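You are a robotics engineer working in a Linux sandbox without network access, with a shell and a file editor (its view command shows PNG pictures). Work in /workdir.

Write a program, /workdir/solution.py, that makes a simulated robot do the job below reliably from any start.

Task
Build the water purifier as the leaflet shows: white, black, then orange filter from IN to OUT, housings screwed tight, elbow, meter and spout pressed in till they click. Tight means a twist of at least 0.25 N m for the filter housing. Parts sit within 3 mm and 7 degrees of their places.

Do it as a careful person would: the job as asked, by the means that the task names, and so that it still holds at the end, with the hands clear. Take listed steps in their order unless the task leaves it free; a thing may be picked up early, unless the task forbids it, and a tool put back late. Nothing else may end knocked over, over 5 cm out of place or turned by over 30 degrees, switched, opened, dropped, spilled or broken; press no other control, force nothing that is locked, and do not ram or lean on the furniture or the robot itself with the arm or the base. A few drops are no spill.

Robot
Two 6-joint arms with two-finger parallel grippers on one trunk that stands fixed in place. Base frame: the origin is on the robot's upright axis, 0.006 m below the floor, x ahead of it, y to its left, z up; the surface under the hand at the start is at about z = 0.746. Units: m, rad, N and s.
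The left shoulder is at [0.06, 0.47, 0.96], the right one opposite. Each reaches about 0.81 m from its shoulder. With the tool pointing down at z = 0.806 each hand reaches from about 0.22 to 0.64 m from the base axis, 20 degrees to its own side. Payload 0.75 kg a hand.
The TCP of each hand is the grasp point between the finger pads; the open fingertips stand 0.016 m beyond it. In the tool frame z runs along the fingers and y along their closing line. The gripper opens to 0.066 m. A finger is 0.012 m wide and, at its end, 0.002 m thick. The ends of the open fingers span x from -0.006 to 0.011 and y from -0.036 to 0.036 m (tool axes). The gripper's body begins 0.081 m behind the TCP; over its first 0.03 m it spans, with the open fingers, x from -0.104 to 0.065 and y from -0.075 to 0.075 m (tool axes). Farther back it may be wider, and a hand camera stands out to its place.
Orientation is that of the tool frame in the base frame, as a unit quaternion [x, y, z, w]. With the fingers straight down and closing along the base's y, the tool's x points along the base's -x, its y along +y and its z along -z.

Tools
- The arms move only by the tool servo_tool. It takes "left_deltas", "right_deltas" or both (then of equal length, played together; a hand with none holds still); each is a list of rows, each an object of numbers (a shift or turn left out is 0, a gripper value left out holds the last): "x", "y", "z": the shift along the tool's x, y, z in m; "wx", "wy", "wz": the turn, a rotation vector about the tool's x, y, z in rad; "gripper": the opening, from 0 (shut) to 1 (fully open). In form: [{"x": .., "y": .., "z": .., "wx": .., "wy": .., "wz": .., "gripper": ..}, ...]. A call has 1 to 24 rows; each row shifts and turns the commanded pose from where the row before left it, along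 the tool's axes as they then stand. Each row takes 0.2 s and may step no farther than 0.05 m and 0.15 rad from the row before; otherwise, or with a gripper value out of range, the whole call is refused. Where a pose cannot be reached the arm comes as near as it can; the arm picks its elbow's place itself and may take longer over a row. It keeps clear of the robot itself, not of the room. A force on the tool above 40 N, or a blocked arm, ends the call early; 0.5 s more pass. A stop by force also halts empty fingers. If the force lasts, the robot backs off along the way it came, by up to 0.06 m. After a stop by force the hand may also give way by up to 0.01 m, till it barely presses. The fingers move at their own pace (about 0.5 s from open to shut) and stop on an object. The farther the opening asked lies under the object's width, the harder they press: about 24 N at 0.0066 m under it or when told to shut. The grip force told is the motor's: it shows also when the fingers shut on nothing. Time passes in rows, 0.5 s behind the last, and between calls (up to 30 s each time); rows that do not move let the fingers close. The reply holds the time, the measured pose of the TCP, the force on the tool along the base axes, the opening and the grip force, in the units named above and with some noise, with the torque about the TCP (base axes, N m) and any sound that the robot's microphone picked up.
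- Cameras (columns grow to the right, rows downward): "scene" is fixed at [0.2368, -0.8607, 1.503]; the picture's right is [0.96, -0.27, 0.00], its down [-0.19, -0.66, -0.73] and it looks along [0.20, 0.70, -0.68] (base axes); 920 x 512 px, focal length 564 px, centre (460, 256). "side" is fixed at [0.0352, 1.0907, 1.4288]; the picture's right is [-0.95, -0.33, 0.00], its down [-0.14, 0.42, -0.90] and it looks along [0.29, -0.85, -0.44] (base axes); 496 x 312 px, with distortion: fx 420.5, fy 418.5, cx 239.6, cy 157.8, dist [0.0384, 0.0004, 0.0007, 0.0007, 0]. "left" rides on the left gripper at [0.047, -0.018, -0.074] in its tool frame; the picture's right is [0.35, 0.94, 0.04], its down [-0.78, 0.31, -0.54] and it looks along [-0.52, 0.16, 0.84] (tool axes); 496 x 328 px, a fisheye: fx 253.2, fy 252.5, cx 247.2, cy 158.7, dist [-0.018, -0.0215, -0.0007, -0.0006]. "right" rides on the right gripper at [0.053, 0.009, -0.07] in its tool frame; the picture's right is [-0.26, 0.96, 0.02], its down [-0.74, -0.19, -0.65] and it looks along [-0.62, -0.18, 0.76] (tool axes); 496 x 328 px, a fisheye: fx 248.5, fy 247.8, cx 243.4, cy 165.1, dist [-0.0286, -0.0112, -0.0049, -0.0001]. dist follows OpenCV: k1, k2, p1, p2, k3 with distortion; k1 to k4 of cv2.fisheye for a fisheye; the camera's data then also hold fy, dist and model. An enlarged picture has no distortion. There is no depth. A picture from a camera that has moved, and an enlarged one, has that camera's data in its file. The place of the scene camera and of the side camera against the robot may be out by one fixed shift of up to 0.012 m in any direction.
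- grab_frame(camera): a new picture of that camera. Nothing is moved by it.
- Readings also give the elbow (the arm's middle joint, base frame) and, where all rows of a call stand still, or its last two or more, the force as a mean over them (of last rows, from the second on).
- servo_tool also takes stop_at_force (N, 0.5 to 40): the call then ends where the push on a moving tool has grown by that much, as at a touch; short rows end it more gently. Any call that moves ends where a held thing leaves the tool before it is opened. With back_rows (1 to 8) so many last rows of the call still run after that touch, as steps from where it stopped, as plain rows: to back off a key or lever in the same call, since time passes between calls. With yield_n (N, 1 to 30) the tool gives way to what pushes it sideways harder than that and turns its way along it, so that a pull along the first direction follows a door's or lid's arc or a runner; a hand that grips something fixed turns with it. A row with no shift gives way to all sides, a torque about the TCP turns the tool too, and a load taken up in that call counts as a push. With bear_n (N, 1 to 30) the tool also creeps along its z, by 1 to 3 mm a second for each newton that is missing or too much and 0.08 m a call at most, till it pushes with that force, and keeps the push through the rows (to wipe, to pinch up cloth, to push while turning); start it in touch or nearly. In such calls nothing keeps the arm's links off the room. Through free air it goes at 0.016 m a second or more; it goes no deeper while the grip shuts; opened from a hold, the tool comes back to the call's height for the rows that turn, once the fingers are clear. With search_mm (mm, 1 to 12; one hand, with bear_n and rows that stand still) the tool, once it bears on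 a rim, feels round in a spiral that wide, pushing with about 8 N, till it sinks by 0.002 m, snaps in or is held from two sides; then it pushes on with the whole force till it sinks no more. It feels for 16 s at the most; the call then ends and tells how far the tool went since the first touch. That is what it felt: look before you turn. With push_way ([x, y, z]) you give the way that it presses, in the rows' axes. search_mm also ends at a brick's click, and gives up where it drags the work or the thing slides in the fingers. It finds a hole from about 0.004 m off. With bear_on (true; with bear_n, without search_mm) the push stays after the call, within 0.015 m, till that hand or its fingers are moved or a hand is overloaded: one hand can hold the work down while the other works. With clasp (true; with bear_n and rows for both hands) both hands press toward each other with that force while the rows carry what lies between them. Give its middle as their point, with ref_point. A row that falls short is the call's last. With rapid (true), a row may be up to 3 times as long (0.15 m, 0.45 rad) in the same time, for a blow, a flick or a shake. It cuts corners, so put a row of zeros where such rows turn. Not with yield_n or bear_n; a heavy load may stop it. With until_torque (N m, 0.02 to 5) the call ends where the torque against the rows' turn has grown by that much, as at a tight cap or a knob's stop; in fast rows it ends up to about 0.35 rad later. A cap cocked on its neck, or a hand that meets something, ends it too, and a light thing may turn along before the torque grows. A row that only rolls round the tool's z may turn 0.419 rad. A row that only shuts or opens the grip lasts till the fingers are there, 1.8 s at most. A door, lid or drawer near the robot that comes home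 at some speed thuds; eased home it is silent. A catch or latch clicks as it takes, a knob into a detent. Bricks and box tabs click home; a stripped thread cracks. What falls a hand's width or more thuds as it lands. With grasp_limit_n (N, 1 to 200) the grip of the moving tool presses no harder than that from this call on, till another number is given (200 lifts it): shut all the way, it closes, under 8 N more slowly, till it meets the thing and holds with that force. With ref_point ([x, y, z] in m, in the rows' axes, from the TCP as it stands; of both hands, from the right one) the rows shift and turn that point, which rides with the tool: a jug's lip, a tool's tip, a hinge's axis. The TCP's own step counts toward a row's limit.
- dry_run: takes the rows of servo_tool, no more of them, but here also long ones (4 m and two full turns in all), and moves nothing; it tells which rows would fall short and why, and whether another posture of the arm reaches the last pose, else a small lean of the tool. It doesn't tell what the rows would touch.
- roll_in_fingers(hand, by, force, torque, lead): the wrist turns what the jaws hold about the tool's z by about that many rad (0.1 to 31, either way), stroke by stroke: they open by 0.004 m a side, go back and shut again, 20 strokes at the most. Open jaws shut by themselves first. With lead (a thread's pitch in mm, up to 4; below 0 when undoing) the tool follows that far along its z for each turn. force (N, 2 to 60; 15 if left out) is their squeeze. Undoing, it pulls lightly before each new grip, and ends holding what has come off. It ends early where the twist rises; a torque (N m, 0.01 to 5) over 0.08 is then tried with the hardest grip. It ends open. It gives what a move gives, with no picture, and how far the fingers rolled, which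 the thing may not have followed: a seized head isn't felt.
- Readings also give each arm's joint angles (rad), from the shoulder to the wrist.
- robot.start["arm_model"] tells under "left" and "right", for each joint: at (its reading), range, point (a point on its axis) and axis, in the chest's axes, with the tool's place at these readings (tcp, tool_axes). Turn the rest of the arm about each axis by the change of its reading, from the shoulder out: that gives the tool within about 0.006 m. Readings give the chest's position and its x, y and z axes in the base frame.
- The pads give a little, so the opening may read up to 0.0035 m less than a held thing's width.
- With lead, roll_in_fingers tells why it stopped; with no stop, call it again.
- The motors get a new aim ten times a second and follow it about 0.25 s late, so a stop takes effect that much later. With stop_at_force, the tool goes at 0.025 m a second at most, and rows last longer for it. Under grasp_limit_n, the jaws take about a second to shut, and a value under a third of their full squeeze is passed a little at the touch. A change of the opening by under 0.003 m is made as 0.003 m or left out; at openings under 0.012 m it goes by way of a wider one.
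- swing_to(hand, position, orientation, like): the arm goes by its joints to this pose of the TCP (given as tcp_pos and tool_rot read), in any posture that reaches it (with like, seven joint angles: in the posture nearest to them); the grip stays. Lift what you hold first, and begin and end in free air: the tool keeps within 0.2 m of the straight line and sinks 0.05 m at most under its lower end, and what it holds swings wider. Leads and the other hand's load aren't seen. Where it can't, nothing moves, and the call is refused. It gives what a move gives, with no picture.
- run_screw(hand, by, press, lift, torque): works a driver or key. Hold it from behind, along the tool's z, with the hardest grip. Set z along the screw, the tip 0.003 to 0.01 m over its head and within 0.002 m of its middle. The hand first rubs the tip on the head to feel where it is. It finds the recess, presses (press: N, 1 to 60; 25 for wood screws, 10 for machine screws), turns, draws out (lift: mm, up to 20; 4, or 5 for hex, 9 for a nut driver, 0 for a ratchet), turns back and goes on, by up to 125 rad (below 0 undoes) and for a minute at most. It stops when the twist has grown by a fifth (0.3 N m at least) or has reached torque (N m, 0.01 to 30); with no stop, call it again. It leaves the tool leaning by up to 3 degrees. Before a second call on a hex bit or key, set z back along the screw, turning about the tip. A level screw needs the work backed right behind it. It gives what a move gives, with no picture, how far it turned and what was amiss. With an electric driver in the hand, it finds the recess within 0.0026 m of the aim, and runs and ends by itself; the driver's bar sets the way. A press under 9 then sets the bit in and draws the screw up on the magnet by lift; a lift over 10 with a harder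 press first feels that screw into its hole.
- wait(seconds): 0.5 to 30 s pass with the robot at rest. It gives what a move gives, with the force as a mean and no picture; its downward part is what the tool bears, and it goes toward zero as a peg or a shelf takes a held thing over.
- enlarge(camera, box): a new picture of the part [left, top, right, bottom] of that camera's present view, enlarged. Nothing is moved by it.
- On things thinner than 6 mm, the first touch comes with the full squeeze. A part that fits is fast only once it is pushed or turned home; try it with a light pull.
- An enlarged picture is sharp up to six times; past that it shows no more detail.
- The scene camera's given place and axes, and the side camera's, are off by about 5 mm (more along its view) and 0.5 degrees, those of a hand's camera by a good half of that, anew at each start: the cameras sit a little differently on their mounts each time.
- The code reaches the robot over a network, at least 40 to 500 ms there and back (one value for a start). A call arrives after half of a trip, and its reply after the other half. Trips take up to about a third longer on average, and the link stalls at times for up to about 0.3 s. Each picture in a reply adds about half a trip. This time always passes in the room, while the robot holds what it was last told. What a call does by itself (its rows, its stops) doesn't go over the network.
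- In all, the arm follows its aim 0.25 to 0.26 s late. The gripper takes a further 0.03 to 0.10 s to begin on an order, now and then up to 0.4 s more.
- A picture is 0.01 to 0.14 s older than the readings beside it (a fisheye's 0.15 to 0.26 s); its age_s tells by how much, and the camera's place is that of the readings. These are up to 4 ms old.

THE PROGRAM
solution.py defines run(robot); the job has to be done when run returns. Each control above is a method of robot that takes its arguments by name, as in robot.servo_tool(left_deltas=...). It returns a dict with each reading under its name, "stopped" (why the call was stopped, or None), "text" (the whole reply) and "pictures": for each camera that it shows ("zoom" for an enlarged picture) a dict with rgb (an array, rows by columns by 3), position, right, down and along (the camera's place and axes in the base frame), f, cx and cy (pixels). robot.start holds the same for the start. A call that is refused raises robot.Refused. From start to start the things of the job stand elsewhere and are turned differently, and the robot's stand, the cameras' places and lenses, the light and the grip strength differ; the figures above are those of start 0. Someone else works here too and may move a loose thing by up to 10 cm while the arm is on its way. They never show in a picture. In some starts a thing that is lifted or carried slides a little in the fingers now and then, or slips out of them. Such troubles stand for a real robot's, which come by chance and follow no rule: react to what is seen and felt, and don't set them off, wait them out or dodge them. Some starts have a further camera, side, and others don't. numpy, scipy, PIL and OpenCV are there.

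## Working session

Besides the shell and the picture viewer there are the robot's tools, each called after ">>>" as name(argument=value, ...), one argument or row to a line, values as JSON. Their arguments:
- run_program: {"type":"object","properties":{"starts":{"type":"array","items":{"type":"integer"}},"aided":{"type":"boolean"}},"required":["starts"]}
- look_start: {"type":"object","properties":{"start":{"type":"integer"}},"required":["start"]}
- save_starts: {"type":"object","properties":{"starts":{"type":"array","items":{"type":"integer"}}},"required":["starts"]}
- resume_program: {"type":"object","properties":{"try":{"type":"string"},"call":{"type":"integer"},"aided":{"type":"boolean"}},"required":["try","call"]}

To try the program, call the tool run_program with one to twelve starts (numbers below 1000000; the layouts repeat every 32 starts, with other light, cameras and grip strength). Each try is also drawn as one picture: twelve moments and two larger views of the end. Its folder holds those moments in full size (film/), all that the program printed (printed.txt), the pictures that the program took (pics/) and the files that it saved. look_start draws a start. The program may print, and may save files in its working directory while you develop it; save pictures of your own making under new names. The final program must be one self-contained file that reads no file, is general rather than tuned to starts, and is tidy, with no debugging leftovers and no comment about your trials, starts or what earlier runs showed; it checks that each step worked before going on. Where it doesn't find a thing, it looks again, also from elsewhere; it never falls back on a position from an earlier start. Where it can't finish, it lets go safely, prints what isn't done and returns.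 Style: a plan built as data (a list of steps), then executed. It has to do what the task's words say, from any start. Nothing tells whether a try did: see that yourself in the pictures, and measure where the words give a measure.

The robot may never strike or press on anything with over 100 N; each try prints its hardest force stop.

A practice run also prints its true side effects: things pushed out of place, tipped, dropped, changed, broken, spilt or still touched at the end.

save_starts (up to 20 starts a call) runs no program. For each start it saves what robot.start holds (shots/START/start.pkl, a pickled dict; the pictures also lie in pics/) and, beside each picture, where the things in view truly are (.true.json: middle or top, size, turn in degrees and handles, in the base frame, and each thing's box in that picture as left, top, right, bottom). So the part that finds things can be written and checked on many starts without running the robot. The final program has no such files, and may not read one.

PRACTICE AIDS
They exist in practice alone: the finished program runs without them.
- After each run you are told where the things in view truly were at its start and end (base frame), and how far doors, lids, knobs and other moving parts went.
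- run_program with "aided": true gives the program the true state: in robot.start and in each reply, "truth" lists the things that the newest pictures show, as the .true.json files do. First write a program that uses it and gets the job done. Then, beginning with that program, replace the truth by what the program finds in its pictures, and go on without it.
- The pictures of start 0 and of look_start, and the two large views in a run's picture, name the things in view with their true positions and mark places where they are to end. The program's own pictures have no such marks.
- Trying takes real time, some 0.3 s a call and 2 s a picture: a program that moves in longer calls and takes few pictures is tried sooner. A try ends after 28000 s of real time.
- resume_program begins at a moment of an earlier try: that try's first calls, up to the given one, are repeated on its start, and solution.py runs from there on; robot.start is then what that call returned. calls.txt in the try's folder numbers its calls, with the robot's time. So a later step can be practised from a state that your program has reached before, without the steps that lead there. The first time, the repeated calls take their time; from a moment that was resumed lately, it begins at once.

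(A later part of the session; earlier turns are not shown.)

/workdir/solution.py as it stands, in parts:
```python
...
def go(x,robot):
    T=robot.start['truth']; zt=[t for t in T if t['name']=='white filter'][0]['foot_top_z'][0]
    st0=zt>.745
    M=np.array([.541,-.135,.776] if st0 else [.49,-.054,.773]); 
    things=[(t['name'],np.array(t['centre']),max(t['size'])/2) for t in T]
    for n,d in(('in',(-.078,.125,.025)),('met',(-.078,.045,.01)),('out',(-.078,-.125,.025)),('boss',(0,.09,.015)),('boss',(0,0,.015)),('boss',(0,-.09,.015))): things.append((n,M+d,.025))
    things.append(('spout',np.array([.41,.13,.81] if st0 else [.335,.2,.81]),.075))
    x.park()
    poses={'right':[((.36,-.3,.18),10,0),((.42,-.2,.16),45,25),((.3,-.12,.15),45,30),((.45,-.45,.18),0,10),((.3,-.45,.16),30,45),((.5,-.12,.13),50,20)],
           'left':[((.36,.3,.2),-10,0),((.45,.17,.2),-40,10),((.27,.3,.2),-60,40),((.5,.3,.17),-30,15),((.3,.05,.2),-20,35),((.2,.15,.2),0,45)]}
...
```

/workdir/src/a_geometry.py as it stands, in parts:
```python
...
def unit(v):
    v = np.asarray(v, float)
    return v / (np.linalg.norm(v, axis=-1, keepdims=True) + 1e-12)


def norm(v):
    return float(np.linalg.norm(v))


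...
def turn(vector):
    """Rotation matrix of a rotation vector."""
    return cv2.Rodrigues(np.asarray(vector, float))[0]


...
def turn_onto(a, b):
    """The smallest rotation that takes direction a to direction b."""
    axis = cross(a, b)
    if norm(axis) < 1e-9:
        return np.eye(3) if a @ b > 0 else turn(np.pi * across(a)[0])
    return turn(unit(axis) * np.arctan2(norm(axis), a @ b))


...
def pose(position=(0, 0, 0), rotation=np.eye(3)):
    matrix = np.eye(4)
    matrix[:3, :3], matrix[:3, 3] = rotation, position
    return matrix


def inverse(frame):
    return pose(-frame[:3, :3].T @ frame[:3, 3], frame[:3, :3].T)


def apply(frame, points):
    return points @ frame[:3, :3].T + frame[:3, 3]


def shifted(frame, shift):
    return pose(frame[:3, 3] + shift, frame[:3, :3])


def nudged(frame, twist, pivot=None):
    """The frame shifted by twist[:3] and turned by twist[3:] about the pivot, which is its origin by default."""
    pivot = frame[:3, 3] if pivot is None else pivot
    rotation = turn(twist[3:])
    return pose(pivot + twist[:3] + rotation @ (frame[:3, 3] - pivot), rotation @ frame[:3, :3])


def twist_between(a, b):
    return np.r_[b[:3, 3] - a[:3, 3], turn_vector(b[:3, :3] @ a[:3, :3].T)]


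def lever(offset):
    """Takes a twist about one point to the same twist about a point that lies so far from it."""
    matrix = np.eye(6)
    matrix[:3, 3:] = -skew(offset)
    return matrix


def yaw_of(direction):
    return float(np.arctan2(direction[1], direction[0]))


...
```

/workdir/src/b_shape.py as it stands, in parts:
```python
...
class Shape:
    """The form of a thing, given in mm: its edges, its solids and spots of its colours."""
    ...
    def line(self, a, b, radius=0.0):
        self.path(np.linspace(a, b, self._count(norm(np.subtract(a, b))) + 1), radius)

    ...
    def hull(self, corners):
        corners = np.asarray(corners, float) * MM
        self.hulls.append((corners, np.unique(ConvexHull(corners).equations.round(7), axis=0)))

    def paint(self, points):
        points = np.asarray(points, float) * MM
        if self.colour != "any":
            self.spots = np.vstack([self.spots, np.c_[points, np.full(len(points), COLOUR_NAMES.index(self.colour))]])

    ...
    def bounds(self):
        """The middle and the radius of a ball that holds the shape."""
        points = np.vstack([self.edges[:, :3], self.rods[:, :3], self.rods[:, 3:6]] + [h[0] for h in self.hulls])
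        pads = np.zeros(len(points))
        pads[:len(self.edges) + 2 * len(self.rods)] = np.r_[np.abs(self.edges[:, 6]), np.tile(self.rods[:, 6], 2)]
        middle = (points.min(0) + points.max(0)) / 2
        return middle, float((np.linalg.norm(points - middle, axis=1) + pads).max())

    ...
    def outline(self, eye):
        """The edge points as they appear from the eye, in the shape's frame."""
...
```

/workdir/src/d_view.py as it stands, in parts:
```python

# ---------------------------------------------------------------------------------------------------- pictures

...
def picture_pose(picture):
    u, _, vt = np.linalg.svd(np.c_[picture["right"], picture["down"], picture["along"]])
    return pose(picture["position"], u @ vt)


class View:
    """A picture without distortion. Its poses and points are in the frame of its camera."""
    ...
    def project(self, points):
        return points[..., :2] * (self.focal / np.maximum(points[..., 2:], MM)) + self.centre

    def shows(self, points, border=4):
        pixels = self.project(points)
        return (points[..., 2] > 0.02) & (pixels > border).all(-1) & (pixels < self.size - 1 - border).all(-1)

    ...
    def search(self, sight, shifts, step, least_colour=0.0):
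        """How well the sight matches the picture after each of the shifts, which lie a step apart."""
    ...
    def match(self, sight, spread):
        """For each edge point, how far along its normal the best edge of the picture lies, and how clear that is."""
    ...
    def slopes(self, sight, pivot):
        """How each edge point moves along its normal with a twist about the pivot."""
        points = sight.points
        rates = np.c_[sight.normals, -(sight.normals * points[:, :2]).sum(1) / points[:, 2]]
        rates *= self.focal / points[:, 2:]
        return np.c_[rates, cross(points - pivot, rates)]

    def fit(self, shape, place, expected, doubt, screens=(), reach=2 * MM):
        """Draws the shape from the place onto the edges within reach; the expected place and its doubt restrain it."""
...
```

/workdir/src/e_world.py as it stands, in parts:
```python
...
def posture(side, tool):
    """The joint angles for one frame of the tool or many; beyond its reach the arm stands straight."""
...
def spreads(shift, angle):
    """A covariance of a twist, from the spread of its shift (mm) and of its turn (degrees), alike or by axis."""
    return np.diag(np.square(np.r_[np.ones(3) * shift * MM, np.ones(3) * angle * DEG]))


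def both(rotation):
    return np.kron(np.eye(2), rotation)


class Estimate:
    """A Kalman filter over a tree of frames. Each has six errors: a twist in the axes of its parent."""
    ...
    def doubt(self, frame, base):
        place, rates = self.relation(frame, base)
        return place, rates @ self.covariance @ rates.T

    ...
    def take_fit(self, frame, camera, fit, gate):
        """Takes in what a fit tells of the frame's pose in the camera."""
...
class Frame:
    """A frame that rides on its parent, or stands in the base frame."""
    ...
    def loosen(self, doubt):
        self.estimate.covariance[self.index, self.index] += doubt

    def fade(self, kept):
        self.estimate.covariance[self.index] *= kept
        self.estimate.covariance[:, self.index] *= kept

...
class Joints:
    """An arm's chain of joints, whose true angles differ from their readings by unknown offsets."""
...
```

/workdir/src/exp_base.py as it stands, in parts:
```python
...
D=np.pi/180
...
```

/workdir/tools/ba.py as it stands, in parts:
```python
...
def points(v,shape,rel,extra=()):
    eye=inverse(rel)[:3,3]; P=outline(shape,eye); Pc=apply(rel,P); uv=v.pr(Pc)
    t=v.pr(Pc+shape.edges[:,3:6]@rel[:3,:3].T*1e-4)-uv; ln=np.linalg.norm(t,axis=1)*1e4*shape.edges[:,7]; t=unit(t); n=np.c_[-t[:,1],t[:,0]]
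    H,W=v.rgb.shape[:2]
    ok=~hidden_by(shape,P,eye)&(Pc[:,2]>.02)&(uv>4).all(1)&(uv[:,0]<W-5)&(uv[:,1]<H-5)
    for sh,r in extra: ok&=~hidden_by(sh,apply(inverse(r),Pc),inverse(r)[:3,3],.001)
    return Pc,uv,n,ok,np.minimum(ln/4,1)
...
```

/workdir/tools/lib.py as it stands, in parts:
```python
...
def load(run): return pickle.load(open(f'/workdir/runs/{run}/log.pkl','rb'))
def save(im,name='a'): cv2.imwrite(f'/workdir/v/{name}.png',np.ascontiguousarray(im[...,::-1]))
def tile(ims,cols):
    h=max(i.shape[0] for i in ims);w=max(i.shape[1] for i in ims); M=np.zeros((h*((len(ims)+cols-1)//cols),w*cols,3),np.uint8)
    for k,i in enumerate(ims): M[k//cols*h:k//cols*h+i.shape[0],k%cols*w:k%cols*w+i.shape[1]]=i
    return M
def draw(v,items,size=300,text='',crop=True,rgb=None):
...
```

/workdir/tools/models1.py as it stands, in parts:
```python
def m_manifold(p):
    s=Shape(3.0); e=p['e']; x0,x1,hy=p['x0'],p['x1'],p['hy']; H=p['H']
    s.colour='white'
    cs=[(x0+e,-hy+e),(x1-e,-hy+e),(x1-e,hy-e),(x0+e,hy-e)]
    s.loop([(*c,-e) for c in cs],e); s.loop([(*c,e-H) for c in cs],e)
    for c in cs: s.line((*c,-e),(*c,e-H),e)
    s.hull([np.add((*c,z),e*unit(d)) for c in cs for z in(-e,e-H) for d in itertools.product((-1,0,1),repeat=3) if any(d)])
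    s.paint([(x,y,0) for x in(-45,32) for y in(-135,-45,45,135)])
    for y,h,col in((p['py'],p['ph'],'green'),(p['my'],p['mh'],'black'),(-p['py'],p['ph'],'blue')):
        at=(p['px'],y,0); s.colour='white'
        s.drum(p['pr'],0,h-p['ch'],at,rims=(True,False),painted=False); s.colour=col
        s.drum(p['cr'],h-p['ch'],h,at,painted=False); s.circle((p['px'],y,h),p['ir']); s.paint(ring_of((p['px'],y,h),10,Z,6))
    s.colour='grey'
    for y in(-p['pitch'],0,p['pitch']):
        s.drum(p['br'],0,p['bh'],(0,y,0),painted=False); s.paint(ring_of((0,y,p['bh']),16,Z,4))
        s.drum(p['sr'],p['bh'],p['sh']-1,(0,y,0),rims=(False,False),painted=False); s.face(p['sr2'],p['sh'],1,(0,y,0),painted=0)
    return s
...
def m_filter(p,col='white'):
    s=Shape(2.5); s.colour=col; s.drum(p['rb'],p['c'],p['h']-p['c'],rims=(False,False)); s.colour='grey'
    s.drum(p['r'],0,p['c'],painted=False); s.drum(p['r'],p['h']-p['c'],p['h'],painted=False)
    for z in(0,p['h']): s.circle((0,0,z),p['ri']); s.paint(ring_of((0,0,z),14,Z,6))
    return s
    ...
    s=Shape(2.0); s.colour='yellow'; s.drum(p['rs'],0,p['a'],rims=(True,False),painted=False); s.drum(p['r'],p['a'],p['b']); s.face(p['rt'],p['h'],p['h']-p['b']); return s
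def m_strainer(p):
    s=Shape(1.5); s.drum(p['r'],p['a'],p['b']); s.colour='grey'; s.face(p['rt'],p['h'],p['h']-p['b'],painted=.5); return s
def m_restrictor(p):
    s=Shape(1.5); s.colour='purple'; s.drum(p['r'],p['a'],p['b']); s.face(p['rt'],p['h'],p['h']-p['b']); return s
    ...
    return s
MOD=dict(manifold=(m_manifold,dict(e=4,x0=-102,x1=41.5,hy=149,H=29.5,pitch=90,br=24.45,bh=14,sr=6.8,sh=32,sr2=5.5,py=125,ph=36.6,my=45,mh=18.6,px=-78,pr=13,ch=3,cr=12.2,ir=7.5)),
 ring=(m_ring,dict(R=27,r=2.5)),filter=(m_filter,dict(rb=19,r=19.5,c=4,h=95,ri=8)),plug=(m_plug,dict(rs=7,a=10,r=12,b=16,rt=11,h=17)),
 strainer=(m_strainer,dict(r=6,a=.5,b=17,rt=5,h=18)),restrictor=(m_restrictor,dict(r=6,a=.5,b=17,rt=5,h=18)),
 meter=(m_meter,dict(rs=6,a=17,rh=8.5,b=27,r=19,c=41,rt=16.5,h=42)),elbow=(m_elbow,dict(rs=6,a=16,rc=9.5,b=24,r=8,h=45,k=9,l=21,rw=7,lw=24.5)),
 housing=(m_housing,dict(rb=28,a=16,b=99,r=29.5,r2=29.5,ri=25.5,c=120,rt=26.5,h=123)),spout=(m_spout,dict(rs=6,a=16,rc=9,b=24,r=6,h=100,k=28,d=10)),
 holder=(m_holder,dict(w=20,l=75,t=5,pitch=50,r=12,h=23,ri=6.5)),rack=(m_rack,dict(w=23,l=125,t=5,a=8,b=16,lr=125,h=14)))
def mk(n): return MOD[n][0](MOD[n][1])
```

```bash
cd /workdir; cat >> src/d_view.py <<'E'

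    def find(self, shape, expected, doubt, screens=()):
        """The best fit of the shape within the doubt of the expected place, if any."""
        sight = self.sight(shape, expected, screens)
        if len(sight.points) < 12:
            return None
        middle = sight.points.mean(0)
        scale = self.focal / middle[2]
        extent = norm(sight.pixels.std(0)) / scale
        arm = lever(middle - expected[:3, 3])[:3]
        to_middle = turn_onto(Z, unit(middle))
        squash = np.diag([1, 1, extent / norm(middle)]) @ to_middle.T
        variances, ways = np.linalg.eigh(squash @ arm @ doubt @ arm.T @ squash.T)
        widths = 3 * np.sqrt(np.maximum(variances, 1e-12))
        turning = both(expected[:3, :3].T) @ doubt @ both(expected[:3, :3])
        blur = extent * np.sqrt(turning[3, 3] + turning[4, 4] + min(turning[5, 5], (2 * DEG) ** 2))
        step = max(1.5 / scale, 0.4 * MM, blur / 3, np.sqrt(widths[1] * widths[2]) / 25, np.prod(widths) ** (1 / 3) / 9)
        counts = np.round(widths / step).astype(int)
        cells = np.stack(np.meshgrid(*(np.arange(-n, n + 1) * step for n in counts)), -1).reshape(-1, 3)
        odds = np.sum((cells / (widths + step)) ** 2, axis=1)
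        cells, odds = cells[odds <= 1], odds[odds <= 1]
        shifts = cells @ ways.T @ np.linalg.inv(squash).T
        scores = self.search(sight, shifts, step) * (1 - 0.25 * odds)
        fits = [self.fit(shape, shifted(expected, shifts[i]), expected, doubt, screens, step + blur)
                for i in peaks(cells, scores, 3 * step + blur, 3, 0.75 * scores.max())]
        return max(filter(None, fits), key=quality, default=None)


def quality(fit):
    return fit.edge_share * (0.5 + 0.5 * fit.colour_share)


def peaks(places, scores, apart, count, least):
    """The indices of the best scores whose places lie apart."""
    scores, best = np.array(scores, float), []
    while len(best) < count and len(scores) and scores.max() >= least:
        best.append(scores.argmax())
        scores[np.linalg.norm(places - places[best[-1]], axis=1) < apart] = -np.inf
    return best
E
cat >> tools/models1.py <<'E'
def m_fingers(p,w):
    s=Shape(1.5); s.colour='black'
    for g in(1,-1):
        f=lambda x,y,z:np.array([x,g*(w/2+y),z])
        A,B,E=f(p['xa'],p['ya'],p['za']),f(p['xb'],p['ya'],p['za']),f(p['xa'],p['ya']+p['t'],p['za'])
        C=f(p['xc'],p['yc'],-30); F=f(p['xf'],p['yf'],-15)
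        s.line(A,B); s.line(B,C); s.line(E,F)
        s.hull([A,B,E,f(p['xb'],p['ya']+p['t'],p['za']),C,F,f(22,7,-40),f(21,26,-40),f(-19,6,-40),f(-19,14,-40)])
        s.paint([f(5,1.2,5),f(2,2.2,-5),f(8,2.2,-5)])
    return s
PF=dict(xa=10.8,xb=.8,ya=0,za=16,t=1.4,xc=-16,yc=4.7,xf=16.9,yf=15.3)
E
cat > tools/replay.py <<'E'
exec(open('/workdir/tools/lib.py').read()); exec(open('/workdir/tools/models1.py').read())
NAMES={'sealing ring':'ring','white filter':'white','black filter':'black','orange filter':'orange','filter plug':'plug','inlet strainer':'strainer','flow restrictor':'restrictor','filter housing':'housing','inlet elbow':'elbow','pressure meter':'meter'}
def shape_of(k): return m_filter(MOD['filter'][1],k) if k in('white','black','orange') else mk(k)
def sweep(v,cam,shape,base,xs,ys,yaws,step,span=.15,top=3):
    inv=inverse(cam); out=[]; g=np.arange(-span/2+step/2,span/2,step); cells=np.stack(np.meshgrid(g,g,[0]),-1).reshape(-1,3)
    for x in np.arange(xs[0]+span/2,xs[1]+span/2,span):
        for y in np.arange(ys[0]+span/2,ys[1]+span/2,span):
            for a in yaws:
                P=pose((x,y,0),turn(Z*a))@base; s=v.sight(shape,inv@P)
                if s.share<.5: continue
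                sc=v.search(s,cells@inv[:3,:3].T,step,.2); i=sc.argmax(); out.append((sc[i],shifted(P,cells[i])))
    out.sort(key=lambda t:-t[0]); return out[:top]
class R:
    def __init__(s,L):
        s.L=L; r=L[0]['r']; s.truth=r['truth']; E=s.E=Estimate(); s.cams={}; s.J={}; s.hand={}; s.mount={}; s.op={}
        s.table=Frame(E,None,pose((0,0,.742)),spreads(np.array([0,0,10]),0))
        for n,c in r['pictures'].items():
            if n in HANDS:
                am=r['arm_model'][n]; T=pose(np.add(am['tcp'],(0,0,.96)),np.array(am['tool_axes']).T); u,_,vt=np.linalg.svd(T[:3,:3]); T[:3,:3]=u@vt
                s.J[n]=Joints(E,n); s.J[n].read=posture(n,T); s.hand[n]=Frame(E,s.J[n],pose(),spreads(.4,.15)); s.mount[n]=inverse(T)@picture_pose(c)
                s.cams[n]=Frame(E,s.hand[n],s.mount[n].copy(),spreads(3.5,.4)); s.op[n]=66
            else: s.cams[n]=Frame(E,None,picture_pose(c),spreads(10,.6))
        s.things={}; s.shape={}; s.obs=[]
    def view(s,e):
        n=e['k']['camera']; c=e['r']['pictures']['zoom']; v=View(c,s.cams[n])
        for h in HANDS:
            s.op[h]=e['last'][h+'_opening']*1000
        if n in HANDS:
            q=posture(n,picture_pose(c)@inverse(s.mount[n])); d=np.abs(q-s.J[n].read).sum(); s.J[n].read=q; k=np.exp(-d/1.); H=s.hand[n]
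            H.local=nudged(pose(),k*twist_between(pose(),H.local)); H.fade(k); H.loosen((1-k*k)*spreads(.4,.15))
        v.name=n; return v
    def screens(s,v,but):
        inv=inverse(v.camera.pose); out=[(s.shape[k],inv@t.pose) for k,t in s.things.items() if k!=but]
        if v.name in HANDS: out.append((m_fingers(PF,s.op[v.name]),inv@s.hand[v.name].pose))
        return out
    def add(s,key,kind,P,doubt):
        s.things[key]=Frame(s.E,s.table,inverse(s.table.pose)@P,doubt); s.shape[key]=shape_of(kind)
    def see(s,v,key,least=.4,idx=None):
        t=s.things[key]; P,D=s.E.doubt(t,v.camera); sh=s.shape[key]
        if not v.shows(apply(P,sh.bounds[0]),-sh.bounds[1]*v.focal/max(P[2,3],.05)*.7): return None
        sc=s.screens(v,key); f=v.find(sh,P,D,sc)
        if f is None: return None
        ok=quality(f)>least and f.seen_share>(.04 if key=='manifold' else .5) and s.E.take_fit(t,v.camera,f,40)
        s.obs.append(dict(key=key,idx=idx,fit=f,ok=ok,sc=sc,cam=v.name,miss=twist_between(P,f.pose),q=s.J[v.name].read.copy() if v.name in HANDS else None)); return f,ok
    def first(s,v):
        sh=mk('manifold'); c=sweep(v,v.camera.pose,sh,pose((0,0,.742+.0295)),(.35,.8),(-.45,.45),np.arange(-30,31,6)*DEG,.008); best=None
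        for sc,P in c:
            rel=inverse(v.camera.pose)@P; f=v.fit(sh,rel,rel,spreads(20,3),(),.01)
            if f and(best is None or quality(f)>quality(best[0])): best=f,P
        s.add('manifold','manifold',best[1],spreads(np.array([30,30,.2]),np.array([.02,.02,6]))); print('manifold',[round(x[0],2) for x in c],quality(best[0]),best[1][:3,3]*1000)
        s.E.take_fit(s.things['manifold'],v.camera,best[0],1e9)
    def truths(s):
        z=s.table.pose[2,3]
        for i,t in enumerate(s.truth):
            k=NAMES[t['name']]; c=np.array(t['centre']); 
            if k in('housing','elbow'): continue
            s.add(f'{k}{i}',k,pose((c[0],c[1],z+(.014 if k=='ring' else 0))),spreads(np.array([4,4,.7 if k=='ring' else .1]),.1))
E
cat > /tmp/s.py <<'E'
exec(open('/workdir/tools/replay.py').read())
for run in('004_start0','005_start0','005_start7'):
    L=load(run); W=R(L); t0=time.time()
    v=View(L[0]['r']['pictures']['scene'],W.cams['scene']); v.name='scene'; W.first(v); print('t',time.time()-t0)
    for i,e in enumerate(L):
        if e['name']=='enlarge' and e['tag'] in('cal','man','boss','in','out','met'):
            t0=time.time(); v=W.view(e); r=W.see(v,'manifold',idx=i)
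            if r: print(i,e['tag'],v.name,'%.2f %.2f %.2f'%(r[0].edge_share,r[0].colour_share,r[0].seen_share),r[1],W.obs[-1]['miss']/np.repeat([MM,DEG],3),'%.2f'%(time.time()-t0))
    for h in HANDS: print(h,W.J[h].offsets/DEG,twist_between(W.mount[h],W.cams[h].local)/np.repeat([MM,DEG],3))
    print(W.table.pose[2,3]*1000,W.truth[1]['foot_top_z'],W.things['manifold'].pose[:3,3]*1000)
E
python3 /tmp/s.py
```

```text
manifold [np.float64(0.3), np.float64(0.3), np.float64(0.25)] 0.7148028821968423 [ 544.  -152.   771.5]
t 0.7614941596984863
5 man scene 0.86 0.75 0.95 True [ 0.08  0.11 -0.23 -0.21 -0.    0.08] 0.08
6 man scene 0.78 0.71 0.57 True [ 0.13  0.1   1.33 -0.    0.    0.  ] 0.06
7 man scene 0.76 0.75 0.65 True [ 0.03  0.04  0.78  0.03  0.1  -0.09] 0.06
8 man scene 0.70 0.75 0.43 True [-0.1  -0.06 -0.38 -0.11  0.06  0.04] 0.05
9 man side 0.38 0.33 1.00 False [-3.28  1.88  1.6  -0.29  0.26 -0.13] 0.07
10 man side 0.43 0.44 0.66 False [-3.31  1.91  3.98 -0.27  0.3  -0.24] 0.06
11 man side 0.33 0.25 0.83 False [-3.23  1.9   3.72 -0.22  0.21 -0.06] 0.07
12 man side 0.20 0.22 0.62 False [-3.54  2.77 18.31 -0.64  0.32  0.22] 0.09
31 cal right 0.88 0.68 0.99 True [15.28 -1.87 -4.2   0.23  2.6  -3.89] 0.09
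33 cal right 0.92 0.86 0.67 True [ 3.71  0.63 -0.8   0.04  0.06 -0.  ] 0.04
35 cal right 0.90 0.70 0.84 True [-1.16  0.19  1.66 -0.36 -0.25 -0.47] 0.05
37 cal right 0.91 0.83 1.00 True [-0.78 -0.79 -0.34  0.1  -0.05 -0.06] 0.05
39 cal right 0.91 0.82 0.98 True [ 0.47 -0.02  0.02 -0.01  0.05 -0.01] 0.05
41 cal right 0.91 0.73 0.86 True [ 0.19  0.21 -0.11 -0.09 -0.04  0.03] 0.05
43 cal right 0.88 0.72 0.89 True [-0.34 -1.24 -0.45  0.22 -0.01 -0.03] 0.06
45 cal right 0.89 0.77 0.84 True [ 0.16  0.08 -0.03 -0.02 -0.07 -0.06] 0.05
47 cal right 0.93 0.69 0.92 True [ 0.11 -0.14 -0.06  0.07 -0.03 -0.07] 0.05
49 cal right 0.91 0.70 0.72 True [-0.14  0.05  0.28 -0.1  -0.05 -0.03] 0.05
51 cal right 0.92 0.80 0.73 True [-0.52  0.11 -0.29  0.12 -0.05  0.02] 0.05
53 cal right 0.88 0.70 0.99 True [-0.1   0.2  -0.15  0.03 -0.   -0.01] 0.06
55 cal right 0.89 0.87 0.73 True [-0.17  0.24 -0.28  0.09  0.03  0.  ] 0.05
57 cal right 0.93 0.82 0.81 True [-0.27 -0.07  0.11  0.01 -0.07 -0.02] 0.05
135 cal left 0.89 0.69 1.00 True [-11.2    4.78  -1.74  -1.    -1.2    1.72] 0.09
137 cal left 0.91 0.70 0.83 True [-0.44  1.06 -0.56 -0.17 -0.06 -0.07] 0.05
139 cal left 0.91 0.83 0.84 True [ 0.87 -1.16 -0.48  0.16  0.02 -0.07] 0.05
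141 cal left 0.92 0.76 0.77 True [-0.43  0.41  0.17  0.02 -0.07 -0.06] 0.05
143 cal left 0.87 0.71 1.00 True [-0.08 -0.7  -0.46  0.21  0.07 -0.03] 0.05
145 cal left 0.91 0.83 0.74 True [ 0.02  0.26 -0.5   0.01  0.01  0.09] 0.05
147 cal left 0.94 0.83 0.49 True [-0.84  0.57 -0.25 -0.08 -0.04 -0.03] 0.04
149 cal left 0.83 0.84 0.62 True [-0.35  0.22  0.07  0.05  0.04  0.01] 0.04
151 cal left 0.88 0.73 0.90 True [-0.26 -0.35  0.48  0.11  0.02 -0.02] 0.05
153 cal left 0.88 0.87 0.83 True [-0.1   0.21  0.18  0.02  0.04 -0.05] 0.05
155 cal left 0.70 0.69 0.76 True [-0.04  0.32  0.03 -0.02 -0.03 -0.06] 0.05
157 cal left 0.89 0.83 0.49 True [-0.52 -0.15 -0.25 -0.01  0.03 -0.  ] 0.04
159 cal left 0.87 0.83 0.58 True [-0.02 -0.02  0.08 -0.02  0.03 -0.03] 0.05
161 cal left 0.91 0.84 0.70 True [ 0.18  0.   -0.    0.06 -0.03  0.04] 0.04
left [ 0.07 -0.18 -0.14  0.56  1.39 -2.26] [-1.9   1.88  3.4  -0.08 -0.09 -0.05]
right [-0.03 -0.42  0.02  0.9   0.3   4.02] [-6.08 -1.75  3.75 -0.06  0.21  0.08]
750.9250647787117 [0.746, 0.841] [ 543.74 -134.52  780.43]
manifold [np.float64(0.3), np.float64(0.3), np.float64(0.25)] 0.7148028821968423 [ 544.  -152.   771.5]
t 0.7592487335205078
5 cal right 0.82 0.85 0.44 True [ 17.91  -5.7  -13.19  -0.57   2.31  -3.46] 0.07
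9 out right 0.48 0.93 0.28 True [-0.56 -0.8  -1.1  -0.27  0.05 -0.4 ] 0.04
11 cal right 0.93 0.85 0.84 True [-7.53 -2.93  0.16 -0.01 -0.24 -0.38] 0.05
13 met right 0.77 0.83 0.22 True [-0.11 -0.33  0.43 -0.05 -0.09 -0.19] 0.03
14 out right 0.83 0.93 0.26 True [-0.1  -0.2   0.17  0.08 -0.01  0.03] 0.03
15 boss right 0.79 0.97 0.16 True [-0.1  -0.22 -0.   -0.09  0.05  0.05] 0.03
17 cal right 0.90 0.61 0.72 True [-2.05 -0.04 -0.29  0.13  0.03 -0.1 ] 0.04
28 cal right 0.83 0.59 0.61 True [-0.5   4.87  2.24 -0.41  0.26  0.01] 0.04
32 cal right 0.83 0.73 0.62 True [-0.   -0.55  0.6   0.21  0.07  0.06] 0.04
33 in right 0.78 0.08 0.12 True [-0.35 -0.17  0.25  0.47  0.04  0.03] 0.03
34 met right 0.75 0.79 0.26 True [-0.15 -0.11  0.17  0.24 -0.01  0.01] 0.03
35 boss right 0.82 0.96 0.16 True [-0.1  -0.09  0.12 -0.32 -0.14 -0.12] 0.03
36 boss right 0.85 0.97 0.18 True [ 0.02 -0.06  0.1  -0.13 -0.03  0.04] 0.03
44 cal left 0.39 0.14 0.09 False [24.05 30.08 30.42 -4.45  2.44 -0.19] 0.06
48 cal left 0.48 0.49 0.08 False [-15.55   3.01   7.66   1.33  -0.63  -1.25] 0.04
52 cal left 0.89 0.48 0.98 True [-3.55  6.45 -1.83 -0.94 -0.48  2.02] 0.07
55 cal left 0.91 0.70 0.02 False [-6.41  0.01 -1.09 -0.7  -0.48  0.31] 0.05
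58 cal left 0.95 0.83 0.53 True [-0.85 -8.04 -3.37  0.7  -0.19  0.23] 0.05
61 cal left 0.92 0.63 0.80 True [-3.58  2.24 -0.4  -0.05 -0.21 -0.23] 0.04
left [ 0.39 -0.09  0.    0.42  1.22 -1.98] [-1.71 -0.62  0.77 -0.04 -0.04 -0.02]
right [-0.11 -0.47  0.45  0.93 -0.16  3.92] [-6.86 -1.51  2.88 -0.03  0.12  0.08]
750.4462747892002 [0.746, 0.841] [ 544.29 -135.53  779.95]
manifold [np.float64(0.33), np.float64(0.28), np.float64(0.27)] 0.7259852441357773 [498.  -50.  771.5]
t 0.6966261863708496
5 cal right 0.52 0.44 0.36 False [ 23.03   3.78  -4.18 -16.56   0.73   1.76] 0.05
11 cal right 0.87 0.87 0.60 True [-1.86  7.72 -3.09 -1.81 -0.25  1.14] 0.06
16 out right 0.77 0.89 0.25 True [-0.29 -0.5   0.47  0.04 -0.34 -0.38] 0.03
17 boss right 0.72 1.00 0.12 True [ 0.23 -0.07  0.26 -0.03  0.02  0.3 ] 0.03
18 boss right 0.72 0.92 0.21 True [0.11 0.03 0.04 0.14 0.17 0.33] 0.03
20 cal right 0.88 0.56 0.83 True [ 2.22  0.34  0.4  -0.08  0.42  0.09] 0.05
23 met right 0.66 0.70 0.26 True [-0.21 -0.48  0.61  0.16 -0.13 -0.05] 0.03
28 cal right 0.83 0.48 0.60 True [-2.67  0.68  1.97 -0.34 -0.15 -0.28] 0.04
30 cal right 0.88 0.69 0.53 True [-0.42 -0.36  0.26 -0.3   0.16 -0.04] 0.04
31 met right 0.72 0.52 0.19 True [ 0.12  0.24  0.2  -0.    0.03 -0.17] 0.03
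32 boss right 0.81 1.00 0.22 True [ 0.1  -0.1  -0.21 -0.17 -0.11 -0.  ] 0.03
36 cal left 0.90 0.57 0.21 True [ 1.42 12.77  9.31 -0.63  0.68 -0.52] 0.05
41 cal left 0.87 0.65 0.53 True [-1.94 -0.92  0.53  0.1  -0.08 -0.03] 0.04
43 in left 0.72 0.60 0.31 True [ 0.09 -0.11 -0.14  0.22 -0.1  -0.12] 0.04
45 cal left 0.86 0.47 1.00 True [ 3.85 -0.51 -0.   -0.24  0.28  0.22] 0.05
49 cal left 0.84 1.00 0.26 True [ 0.51 -0.76  0.77 -0.2  -0.04  0.01] 0.03
52 cal left 0.87 0.57 0.90 True [-2.97 -0.31 -1.96  0.02 -0.31 -0.44] 0.05
54 in left 0.58 0.97 0.32 True [ 0.01 -0.52 -0.45  0.24  0.04 -0.12] 0.04
55 met left 0.73 0.70 0.24 True [-0.32 -0.47  0.38  0.05  0.08 -0.04] 0.03
57 cal left 0.89 0.50 0.94 True [-0.1  -0.34  0.42  0.11 -0.09  0.06] 0.05
left [ 0.07 -0.33  0.49 -0.52  0.57  1.43] [ 1.02 -0.63 -0.31 -0.13 -0.35  0.01]
right [ 0.16 -0.05 -0.44 -0.89  2.43  0.1 ] [-1.76  0.75  0.7   0.07 -0.05 -0.01]
747.5802327437069 [0.743, 0.838] [489.28 -53.11 777.08]
```

```bash
cd /workdir; cat > /tmp/s.py <<'E'
exec(open('/workdir/tools/replay.py').read())
for run in('005_start0','005_start7'):
    L=load(run); W=R(L); t0=time.time()
    v=View(L[0]['r']['pictures']['scene'],W.cams['scene']); v.name='scene'; W.first(v)
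    for i,e in enumerate(L):
        if e['name']=='enlarge' and e['tag'] in('cal','man','boss','in','out','met'):
            v=W.view(e); r=W.see(v,'manifold',idx=i,least=.55)
    W.truths()
    for k,t in W.things.items():
        if k!='manifold': t.loosen(spreads(np.array([0,0,5]),0))
    for i,e in enumerate(L):
        if e['name']=='enlarge' and e['tag'] not in('grip','leaf'):
            v=W.view(e)
            for k in W.things: W.see(v,k,idx=i,least=.5)
    for k,t in W.things.items():
        if k=='manifold': continue
        tr=W.truth[int(''.join(c for c in k if c.isdigit()))]; ob=[o for o in W.obs if o['key']==k]
        print(k,(t.pose[:3,3]-[*tr['centre'][:2],tr['foot_top_z'][0]])*1000,np.sqrt(np.diag(W.E.doubt(t,W.things['manifold'])[1])[:3])*1000,' '.join('%.2f/%.2f%s'%(o['fit'].edge_share,o['fit'].colour_share,'' if o['ok'] else '!') for o in ob[:9]))
    print(W.table.pose[2,3]*1000,W.things['manifold'].pose[:3,3]*1000)
E
python3 /tmp/s.py
```

```text
manifold [np.float64(0.3), np.float64(0.3), np.float64(0.25)] 0.7148028821968423 [ 544.  -152.   771.5]
ring0 [-1.38 -0.52  1.15] [0.2  0.22 0.23] 0.97/0.46 0.99/0.33 0.97/0.39 0.96/0.44 0.98/0.69 0.89/0.37 0.95/0.29 0.98/0.38! 0.86/0.15!
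white1 [-1.41  2.73  0.47] [0.27 0.22 0.27] 0.85/0.95 0.73/0.96 0.83/0.97! 0.72/0.82! 0.85/0.87! 0.73/0.99! 0.64/0.86 0.73/0.81 0.74/0.97
plug2 [-1.3   2.72 -0.35] [0.41 0.26 0.41] 0.91/0.89 0.57/0.89 0.90/0.83 0.95/0.25! 0.53/0.84! 0.96/0.69 0.57/0.74!
ring3 [-1.79  0.82  1.34] [0.18 0.19 0.21] 0.96/0.49 0.97/0.56 0.94/0.63! 0.96/0.48 0.94/0.52 0.91/0.65 0.95/0.82 0.84/0.26 0.88/0.45!
black4 [-1.07  2.1   0.79] [0.55 0.31 0.47] 0.95/0.79! 0.78/0.96 0.73/0.96 0.68/0.96 0.80/0.98! 0.70/0.94! 0.65/0.93
plug5 [-2.35  1.69  1.23] [0.38 0.32 0.29] 0.93/0.46 0.93/0.40 0.94/0.61 0.65/0.69 0.89/0.63 0.68/0.10! 0.86/0.47! 0.78/0.34 0.79/0.63
ring6 [-1.2   1.32  1.22] [0.19 0.19 0.22] 0.92/0.51 0.94/0.61 0.95/0.67 0.96/0.72 0.96/0.79 0.92/0.34 0.91/0.35
orange7 [-0.58  2.83 -0.3 ] [0.36 0.28 0.36] 0.82/0.25! 0.43/0.70! 0.90/0.55 0.74/0.98! 0.76/0.63 0.73/0.63
plug8 [-1.51  2.51 -0.27] [0.44 0.31 0.42] 0.86/0.84 0.60/0.87 0.84/0.89 0.65/0.94! 0.57/0.92
strainer9 [-0.15  1.53 -0.48] [0.86 0.51 0.68] 0.73/0.99 0.93/1.00
restrictor10 [-1.1   2.37  0.54] [0.28 0.28 0.37] 0.83/0.31 0.85/0.60
meter15 [-1.95  0.89  2.34] [0.24 0.24 0.22] 0.92/0.72 0.88/0.96 0.84/0.73 0.94/0.86 0.81/0.79 0.75/0.63 0.99/0.64! 0.82/0.68 0.74/0.50
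748.0824014308986 [ 543.55 -135.56  777.61]
manifold [np.float64(0.33), np.float64(0.28), np.float64(0.27)] 0.7259852441357773 [498.  -50.  771.5]
ring0 [-4.77 -0.01  0.9 ] [0.12 0.14 0.13] 0.93/0.48! 0.93/0.37 0.93/0.68 0.97/0.47 0.94/0.85 0.97/0.93! 0.79/0.31 1.00/0.54! 0.91/0.66!
white1 [-6.3   0.2   1.64] [0.5  0.59 0.45] 0.98/0.93! 0.76/0.96 0.11/0.00! 0.91/0.99 0.90/0.95! 0.89/0.89
plug2 [-5.87  0.01  0.64] [0.27 0.2  0.25] 0.86/0.78 0.63/0.88 0.94/0.74! 0.82/0.87! 0.88/0.88! 0.78/0.82 0.88/0.50 0.48/0.65! 0.00/0.01!
ring3 [-4.7   0.19  0.94] [0.12 0.14 0.13] 0.94/0.49 1.00/0.84! 0.91/0.54 0.94/0.79 0.89/0.71 0.89/0.94! 0.94/0.94 0.85/0.29 0.93/0.66
black4 [-4.68  0.86  0.16] [0.17 0.15 0.22] 0.80/0.89 0.60/0.91 0.80/0.85 0.52/1.00! 0.77/0.86 0.90/0.86! 0.75/0.89 0.79/0.92 0.78/0.81!
plug5 [-4.86  0.62  0.06] [0.25 0.26 0.38] 0.92/0.34 0.61/0.50! 0.69/0.81
ring6 [-4.46  0.87  0.9 ] [0.15 0.16 0.18] 0.98/0.54 0.98/0.83 0.92/0.75 1.00/0.79! 0.90/0.85 0.85/0.35 0.96/0.66! 0.94/0.57! 0.84/0.58
orange7 [-5.28 -0.95  0.39] [0.23 0.18 0.22] 0.20/0.10! 0.83/0.67 0.68/0.50! 0.68/0.46! 0.29/0.01! 0.45/0.14! 0.73/0.53! 0.68/0.66 0.67/0.61!
plug8 [-5.51  0.02  0.18] [0.22 0.19 0.26] 0.78/0.79 0.70/0.88 0.57/0.87 0.81/0.73 0.64/0.76 0.60/0.80 0.79/0.84 0.52/0.88! 0.96/0.71
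strainer9 [-4.58  1.11  0.93] [0.22 0.27 0.39] 0.82/1.00 0.87/0.99
restrictor10 [-3.17 -1.58 -0.04] [0.51 0.42 0.67] 0.07/0.04! 0.75/0.06! 0.22/0.04! 0.87/0.58 0.84/0.70 0.97/0.32
meter15 [-2.93 -2.27  0.28] [0.36 0.33 0.54] 0.11/0.33! 0.92/0.54! 0.86/0.59 0.99/0.62 1.00/0.99! 0.92/0.67 0.78/0.66
744.9867849940405 [489.52 -53.35 774.51]
```

```bash
cd /workdir; cat >> tools/replay.py <<'E'
def bundle(build,par,free,obs,sched=(3,2,1.5,1.2,1,1,1),psd=2.):
    for sig in sched:
        sh=build(par); dsh=[build({**par,k:par[k]+1e-4}) for k in free]; m=len(free); A=np.eye(m)/psd**2; B=np.zeros(m); keep=[]; res=[]
        for o in obs:
            v,rel=o['v'],o['rel']; s=v.sight(sh,rel,o['sc'])
            if len(s.points)<10: continue
            eye=inverse(rel)[:3,3]; P0=apply(rel,sh.outline(eye)); idx=np.array([np.abs(P0-p).sum(1).argmin() for p in s.points])
            Js=np.array([((v.project(apply(rel,s2.outline(eye)[idx]))-s.pixels)*s.normals).sum(1)/1e-4 if len(s2.edges)==len(sh.edges) else np.zeros(len(idx)) for s2 in dsh]).T
            d,w=v.match(s,sig*o.get('k',1)); J=v.slopes(s,rel[:3,3]); ww=w*s.weights/(1+(d/(sig*.6*o.get('k',1)))**2)**2
            Hpp=J.T@(J*ww[:,None])+o['info']; Hps=J.T@(Js*ww[:,None]); gp=J.T@(ww*d)+o['info']@twist_between(rel,o['rel0'])
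            Hi=np.linalg.inv(Hpp); A+=Js.T@(Js*ww[:,None])-Hps.T@Hi@Hps; B+=Js.T@(ww*d)-Hps.T@Hi@gp; keep.append((o,Hi,Hps,gp))
            o['q']=float((s.weights*(w>.1)*(np.abs(d)<1)).sum()/s.weights.sum()); res.append(np.sqrt((ww*d*d).sum()/ww.sum()))
        x=np.linalg.solve(A,B)
        for o,Hi,Hps,gp in keep: o['rel']=nudged(o['rel'],Hi@(gp-Hps@x))
        par={**par,**{k:par[k]+e for k,e in zip(free,x)}}
    sd=np.sqrt(np.diag(np.linalg.inv(A)))*.6
    print('n %d rms %.2f q %.2f'%(len(obs),np.mean(res),np.mean([o.get('q',0) for o in obs])),', '.join('%s=%.2f(%.2f)'%(k,par[k],e) for k,e in zip(free,sd)))
    return par
def lowest(sh,Rm):
    u=Rm[2]; r=sh.rods; ax=unit(r[:,3:6]-r[:,:3]); return (np.minimum(r[:,:3]@u,r[:,3:6]@u)-r[:,6]*np.sqrt(1-np.minimum((ax@u)**2,1))).min()
def lying(sh,down):
    Rm=turn_onto(unit(down),-Z); c=Rm@sh.bounds[0]; return pose((-c[0],-c[1],-lowest(sh,Rm)),Rm)
def detect(W,key,kind,c,bases,doubt,views,rad=.03,yaws=np.arange(0,360,10)*DEG,step=.002):
    sh=shape_of(kind); best=None; z=W.table.pose[2,3]
    for e in views:
        v=W.view(e); cam=v.camera.pose; inv=inverse(cam)
        if not v.shows(apply(inv,np.array([c[0],c[1],z+.02])),40): continue
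        for b in bases:
            for sc,P in sweep(v,cam,sh,shifted(b,(0,0,z)),(c[0]-rad,c[0]+rad),(c[1]-rad,c[1]+rad),yaws,step,2*rad-1e-6):
                if best is None or sc>best[0]: best=sc,P
    print(key,'%.2f'%best[0],best[1][:3,3]*1000,'%.0f'%(yaw_of(best[1][:3,0])/DEG)); W.add(key,kind,best[1],doubt)
def process(run):
    L=load(run); W=R(L); pics=[(i,e) for i,e in enumerate(L) if e['name']=='enlarge' and e['tag'] not in('grip','leaf','fing')]
    v=View(L[0]['r']['pictures']['scene'],W.cams['scene']); v.name='scene'; W.first(v)
    for i,e in pics:
        if e['tag'] in('cal','man','boss','in','out','met'): W.see(W.view(e),'manifold',idx=i,least=.55)
    W.truths(); cal=[e for i,e in pics if e['tag']=='cal']; M=W.things['manifold'].pose; ym=yaw_of(M[:3,0])
    for i,t in enumerate(W.truth):
        k=NAMES[t['name']]
        if k=='housing': detect(W,f'{k}{i}',k,t['centre'],[lying(mk(k),X)],spreads(np.array([4,4,.3]),np.array([.3,.3,5])),cal,.015,step=.003)
        if k=='elbow': detect(W,f'{k}{i}',k,t['centre'],[lying(mk(k),(0,g,.07)) for g in(1,-1)],spreads(np.array([4,4,2]),np.array([3,3,5])),cal,.02)
    rc=np.mean([t['centre'] for t in W.truth if t['name']=='sealing ring'],0)
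    detect(W,'rack','rack',rc,[pose()],spreads(np.array([4,4,.1]),np.array([.1,.1,3])),cal,.01,ym+np.arange(-15,16,2)*DEG)
    detect(W,'holder','holder',apply(M,np.array([-.12,.32,0])),[pose()],spreads(np.array([4,4,.1]),np.array([.1,.1,3])),cal,.07,ym+np.arange(-20,21,4)*DEG,.003)
    for i,e in pics:
        v=W.view(e)
        for k in W.things: W.see(v,k,idx=i,least=.45)
    return W
def final_obs(W,keys,minscale=1.0):
    out=[]
    for o in W.obs:
        if o['key'].rstrip('0123456789') in keys and quality(o['fit'])>.45 and o['fit'].seen_share>(.05 if o['key']=='manifold' else .6):
            v=W.view(W.L[o['idx']]); rel=inverse(v.camera.pose)@W.things[o['key']].pose; scale=v.focal/rel[2,3]/1000
            if scale<minscale: continue
            ray=turn_onto(Z,unit(rel[:3,3])); D=spreads(np.array([1,1,.5 if v.name in HANDS else 3]),.15); D[:3,:3]=ray@D[:3,:3]@ray.T
            out.append(dict(v=v,rel=o['fit'].pose,rel0=rel,info=np.linalg.inv(D)*4,sc=o['sc'],key=o['key'],scale=scale,k=max(1,scale/3)))
    return out
E
sed -i 's/hy=149,H=29.5/hy=149,H=32/' tools/models1.py; sed -i 's/.742+.0295/.742+.032/' tools/replay.py
cat > /tmp/s.py <<'E'
exec(open('/workdir/tools/replay.py').read())
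Ws=[process(r) for r in('005_start0','005_start7','004_start0','004_start9')]
ims=[]
for n,keys,free in(('manifold',['manifold'],'e x0 x1 hy H br bh sr sh sr2 py ph my mh px pr ch cr ir'),('ring',['ring'],'R r'),('filter',['white','black','orange'],'rb r c h ri'),('plug',['plug'],'rs a r b rt h'),('strainer',['strainer'],'r a b rt h'),('restrictor',['restrictor'],'r a b rt h'),
   ('meter',['meter'],'rs a rh b r c rt h'),('elbow',['elbow'],'rs a rc b r h k l rw lw'),('housing',['housing'],'rb a b r r2 ri c rt h'),('holder',['holder'],'w l t pitch r h ri'),('rack',['rack'],'w l t a b lr h')):
    obs=sum([final_obs(W,keys,2 if n=='manifold' else 1.2) for W in Ws],[]); obs.sort(key=lambda o:-o['scale']); obs=obs[:30]
    print(n,end=' '); p=bundle(MOD[n][0],MOD[n][1],free.split(),obs)
    ims+=[draw(o['v'],[(MOD[n][0](p),o['rel'],o['sc'])],300,n) for o in obs[:3] if n!='ring']
save(tile(ims,6))
E
python3 /tmp/s.py 2>&1 | grep -v '^housing1\|^manifold \['
```

```text
numpy/_core/fromnumeric.py:3860: RuntimeWarning: Mean of empty slice.
  return _methods._mean(a, axis=axis, dtype=dtype,
numpy/_core/_methods.py:144: RuntimeWarning: invalid value encountered in scalar divide
  ret = ret.dtype.type(ret / rcount)
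elbow14 0.41 [340.88 275.7  757.66] -120
rack 0.32 [ 342.67 -121.67  746.51] 7
holder 0.32 [414.64 188.78 746.51] 6
elbow14 0.41 [359.97 132.7  758.03] 170
rack 0.39 [332.33 -95.67 746.88] -0
holder 0.40 [329.16 249.35 746.88] 5
elbow14 0.38 [338.88 279.7  755.48] -120
rack 0.24 [ 350.67 -105.67  744.32] 7
holder 0.34 [415.4  178.2  744.32] 10
elbow14 0.28 [652.28 560.59 724.92] -40
rack 0.39 [412.   129.   713.77] 10
holder 0.24 [709.19 245.49 713.77] -13
manifold n 30 rms 0.32 q 0.71 e=5.35(0.06), x0=-102.17(0.03), x1=42.14(0.03), hy=149.33(0.04), H=30.40(0.09), br=24.48(0.01), bh=13.89(0.02), sr=6.83(0.02), sh=31.91(0.03), sr2=7.03(0.02), py=124.83(0.03), ph=37.67(0.04), my=45.01(0.04), mh=19.63(0.05), px=-78.02(0.02), pr=13.03(0.02), ch=3.62(0.05), cr=12.03(0.02), ir=7.45(0.04)
ring n 29 rms 0.26 q 0.91 R=27.41(0.01), r=2.61(0.01)
filter n 13 rms 0.26 q 0.83 rb=19.03(0.01), r=19.58(0.01), c=6.06(0.03), h=95.31(0.05), ri=8.17(0.06)
plug n 22 rms 0.21 q 0.94 rs=7.25(0.04), a=8.50(0.08), r=12.02(0.01), b=16.06(0.07), rt=12.03(0.01), h=16.06(0.07)
strainer n 2 rms 0.29 q 0.81 r=6.10(0.04), a=1.01(0.40), b=16.81(0.37), rt=5.23(0.05), h=18.35(0.37)
restrictor n 4 rms 0.23 q 0.91 r=6.19(0.03), a=1.00(0.26), b=17.08(0.24), rt=5.32(0.05), h=18.37(0.25)
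meter n 10 rms 0.20 q 0.93 rs=6.02(0.04), a=17.06(0.16), rh=9.43(0.15), b=27.22(0.07), r=18.95(0.01), c=40.23(0.06), rt=16.54(0.01), h=41.58(0.06)
elbow n 3 rms 0.41 q 0.58 rs=6.13(0.04), a=16.38(0.13), rc=9.61(0.05), b=24.75(0.15), r=8.33(0.05), h=45.38(0.12), k=8.68(0.31), l=20.77(0.07), rw=6.59(0.10), lw=24.84(0.08)
housing n 15 rms 0.28 q 0.86 rb=28.52(0.03), a=16.16(0.04), b=99.89(0.05), r=29.43(0.02), r2=29.25(0.03), ri=26.38(0.03), c=119.98(0.06), rt=26.22(0.04), h=123.07(0.05)
holder n 0 rms nan q nan w=20.00(1.20), l=75.00(1.20), t=5.00(1.20), pitch=50.00(1.20), r=12.00(1.20), h=23.00(1.20), ri=6.50(1.20)
rack n 0 rms nan q nan w=23.00(1.20), l=125.00(1.20), t=5.00(1.20), a=8.00(1.20), b=16.00(1.20), lr=125.00(1.20), h=14.00(1.20)
```

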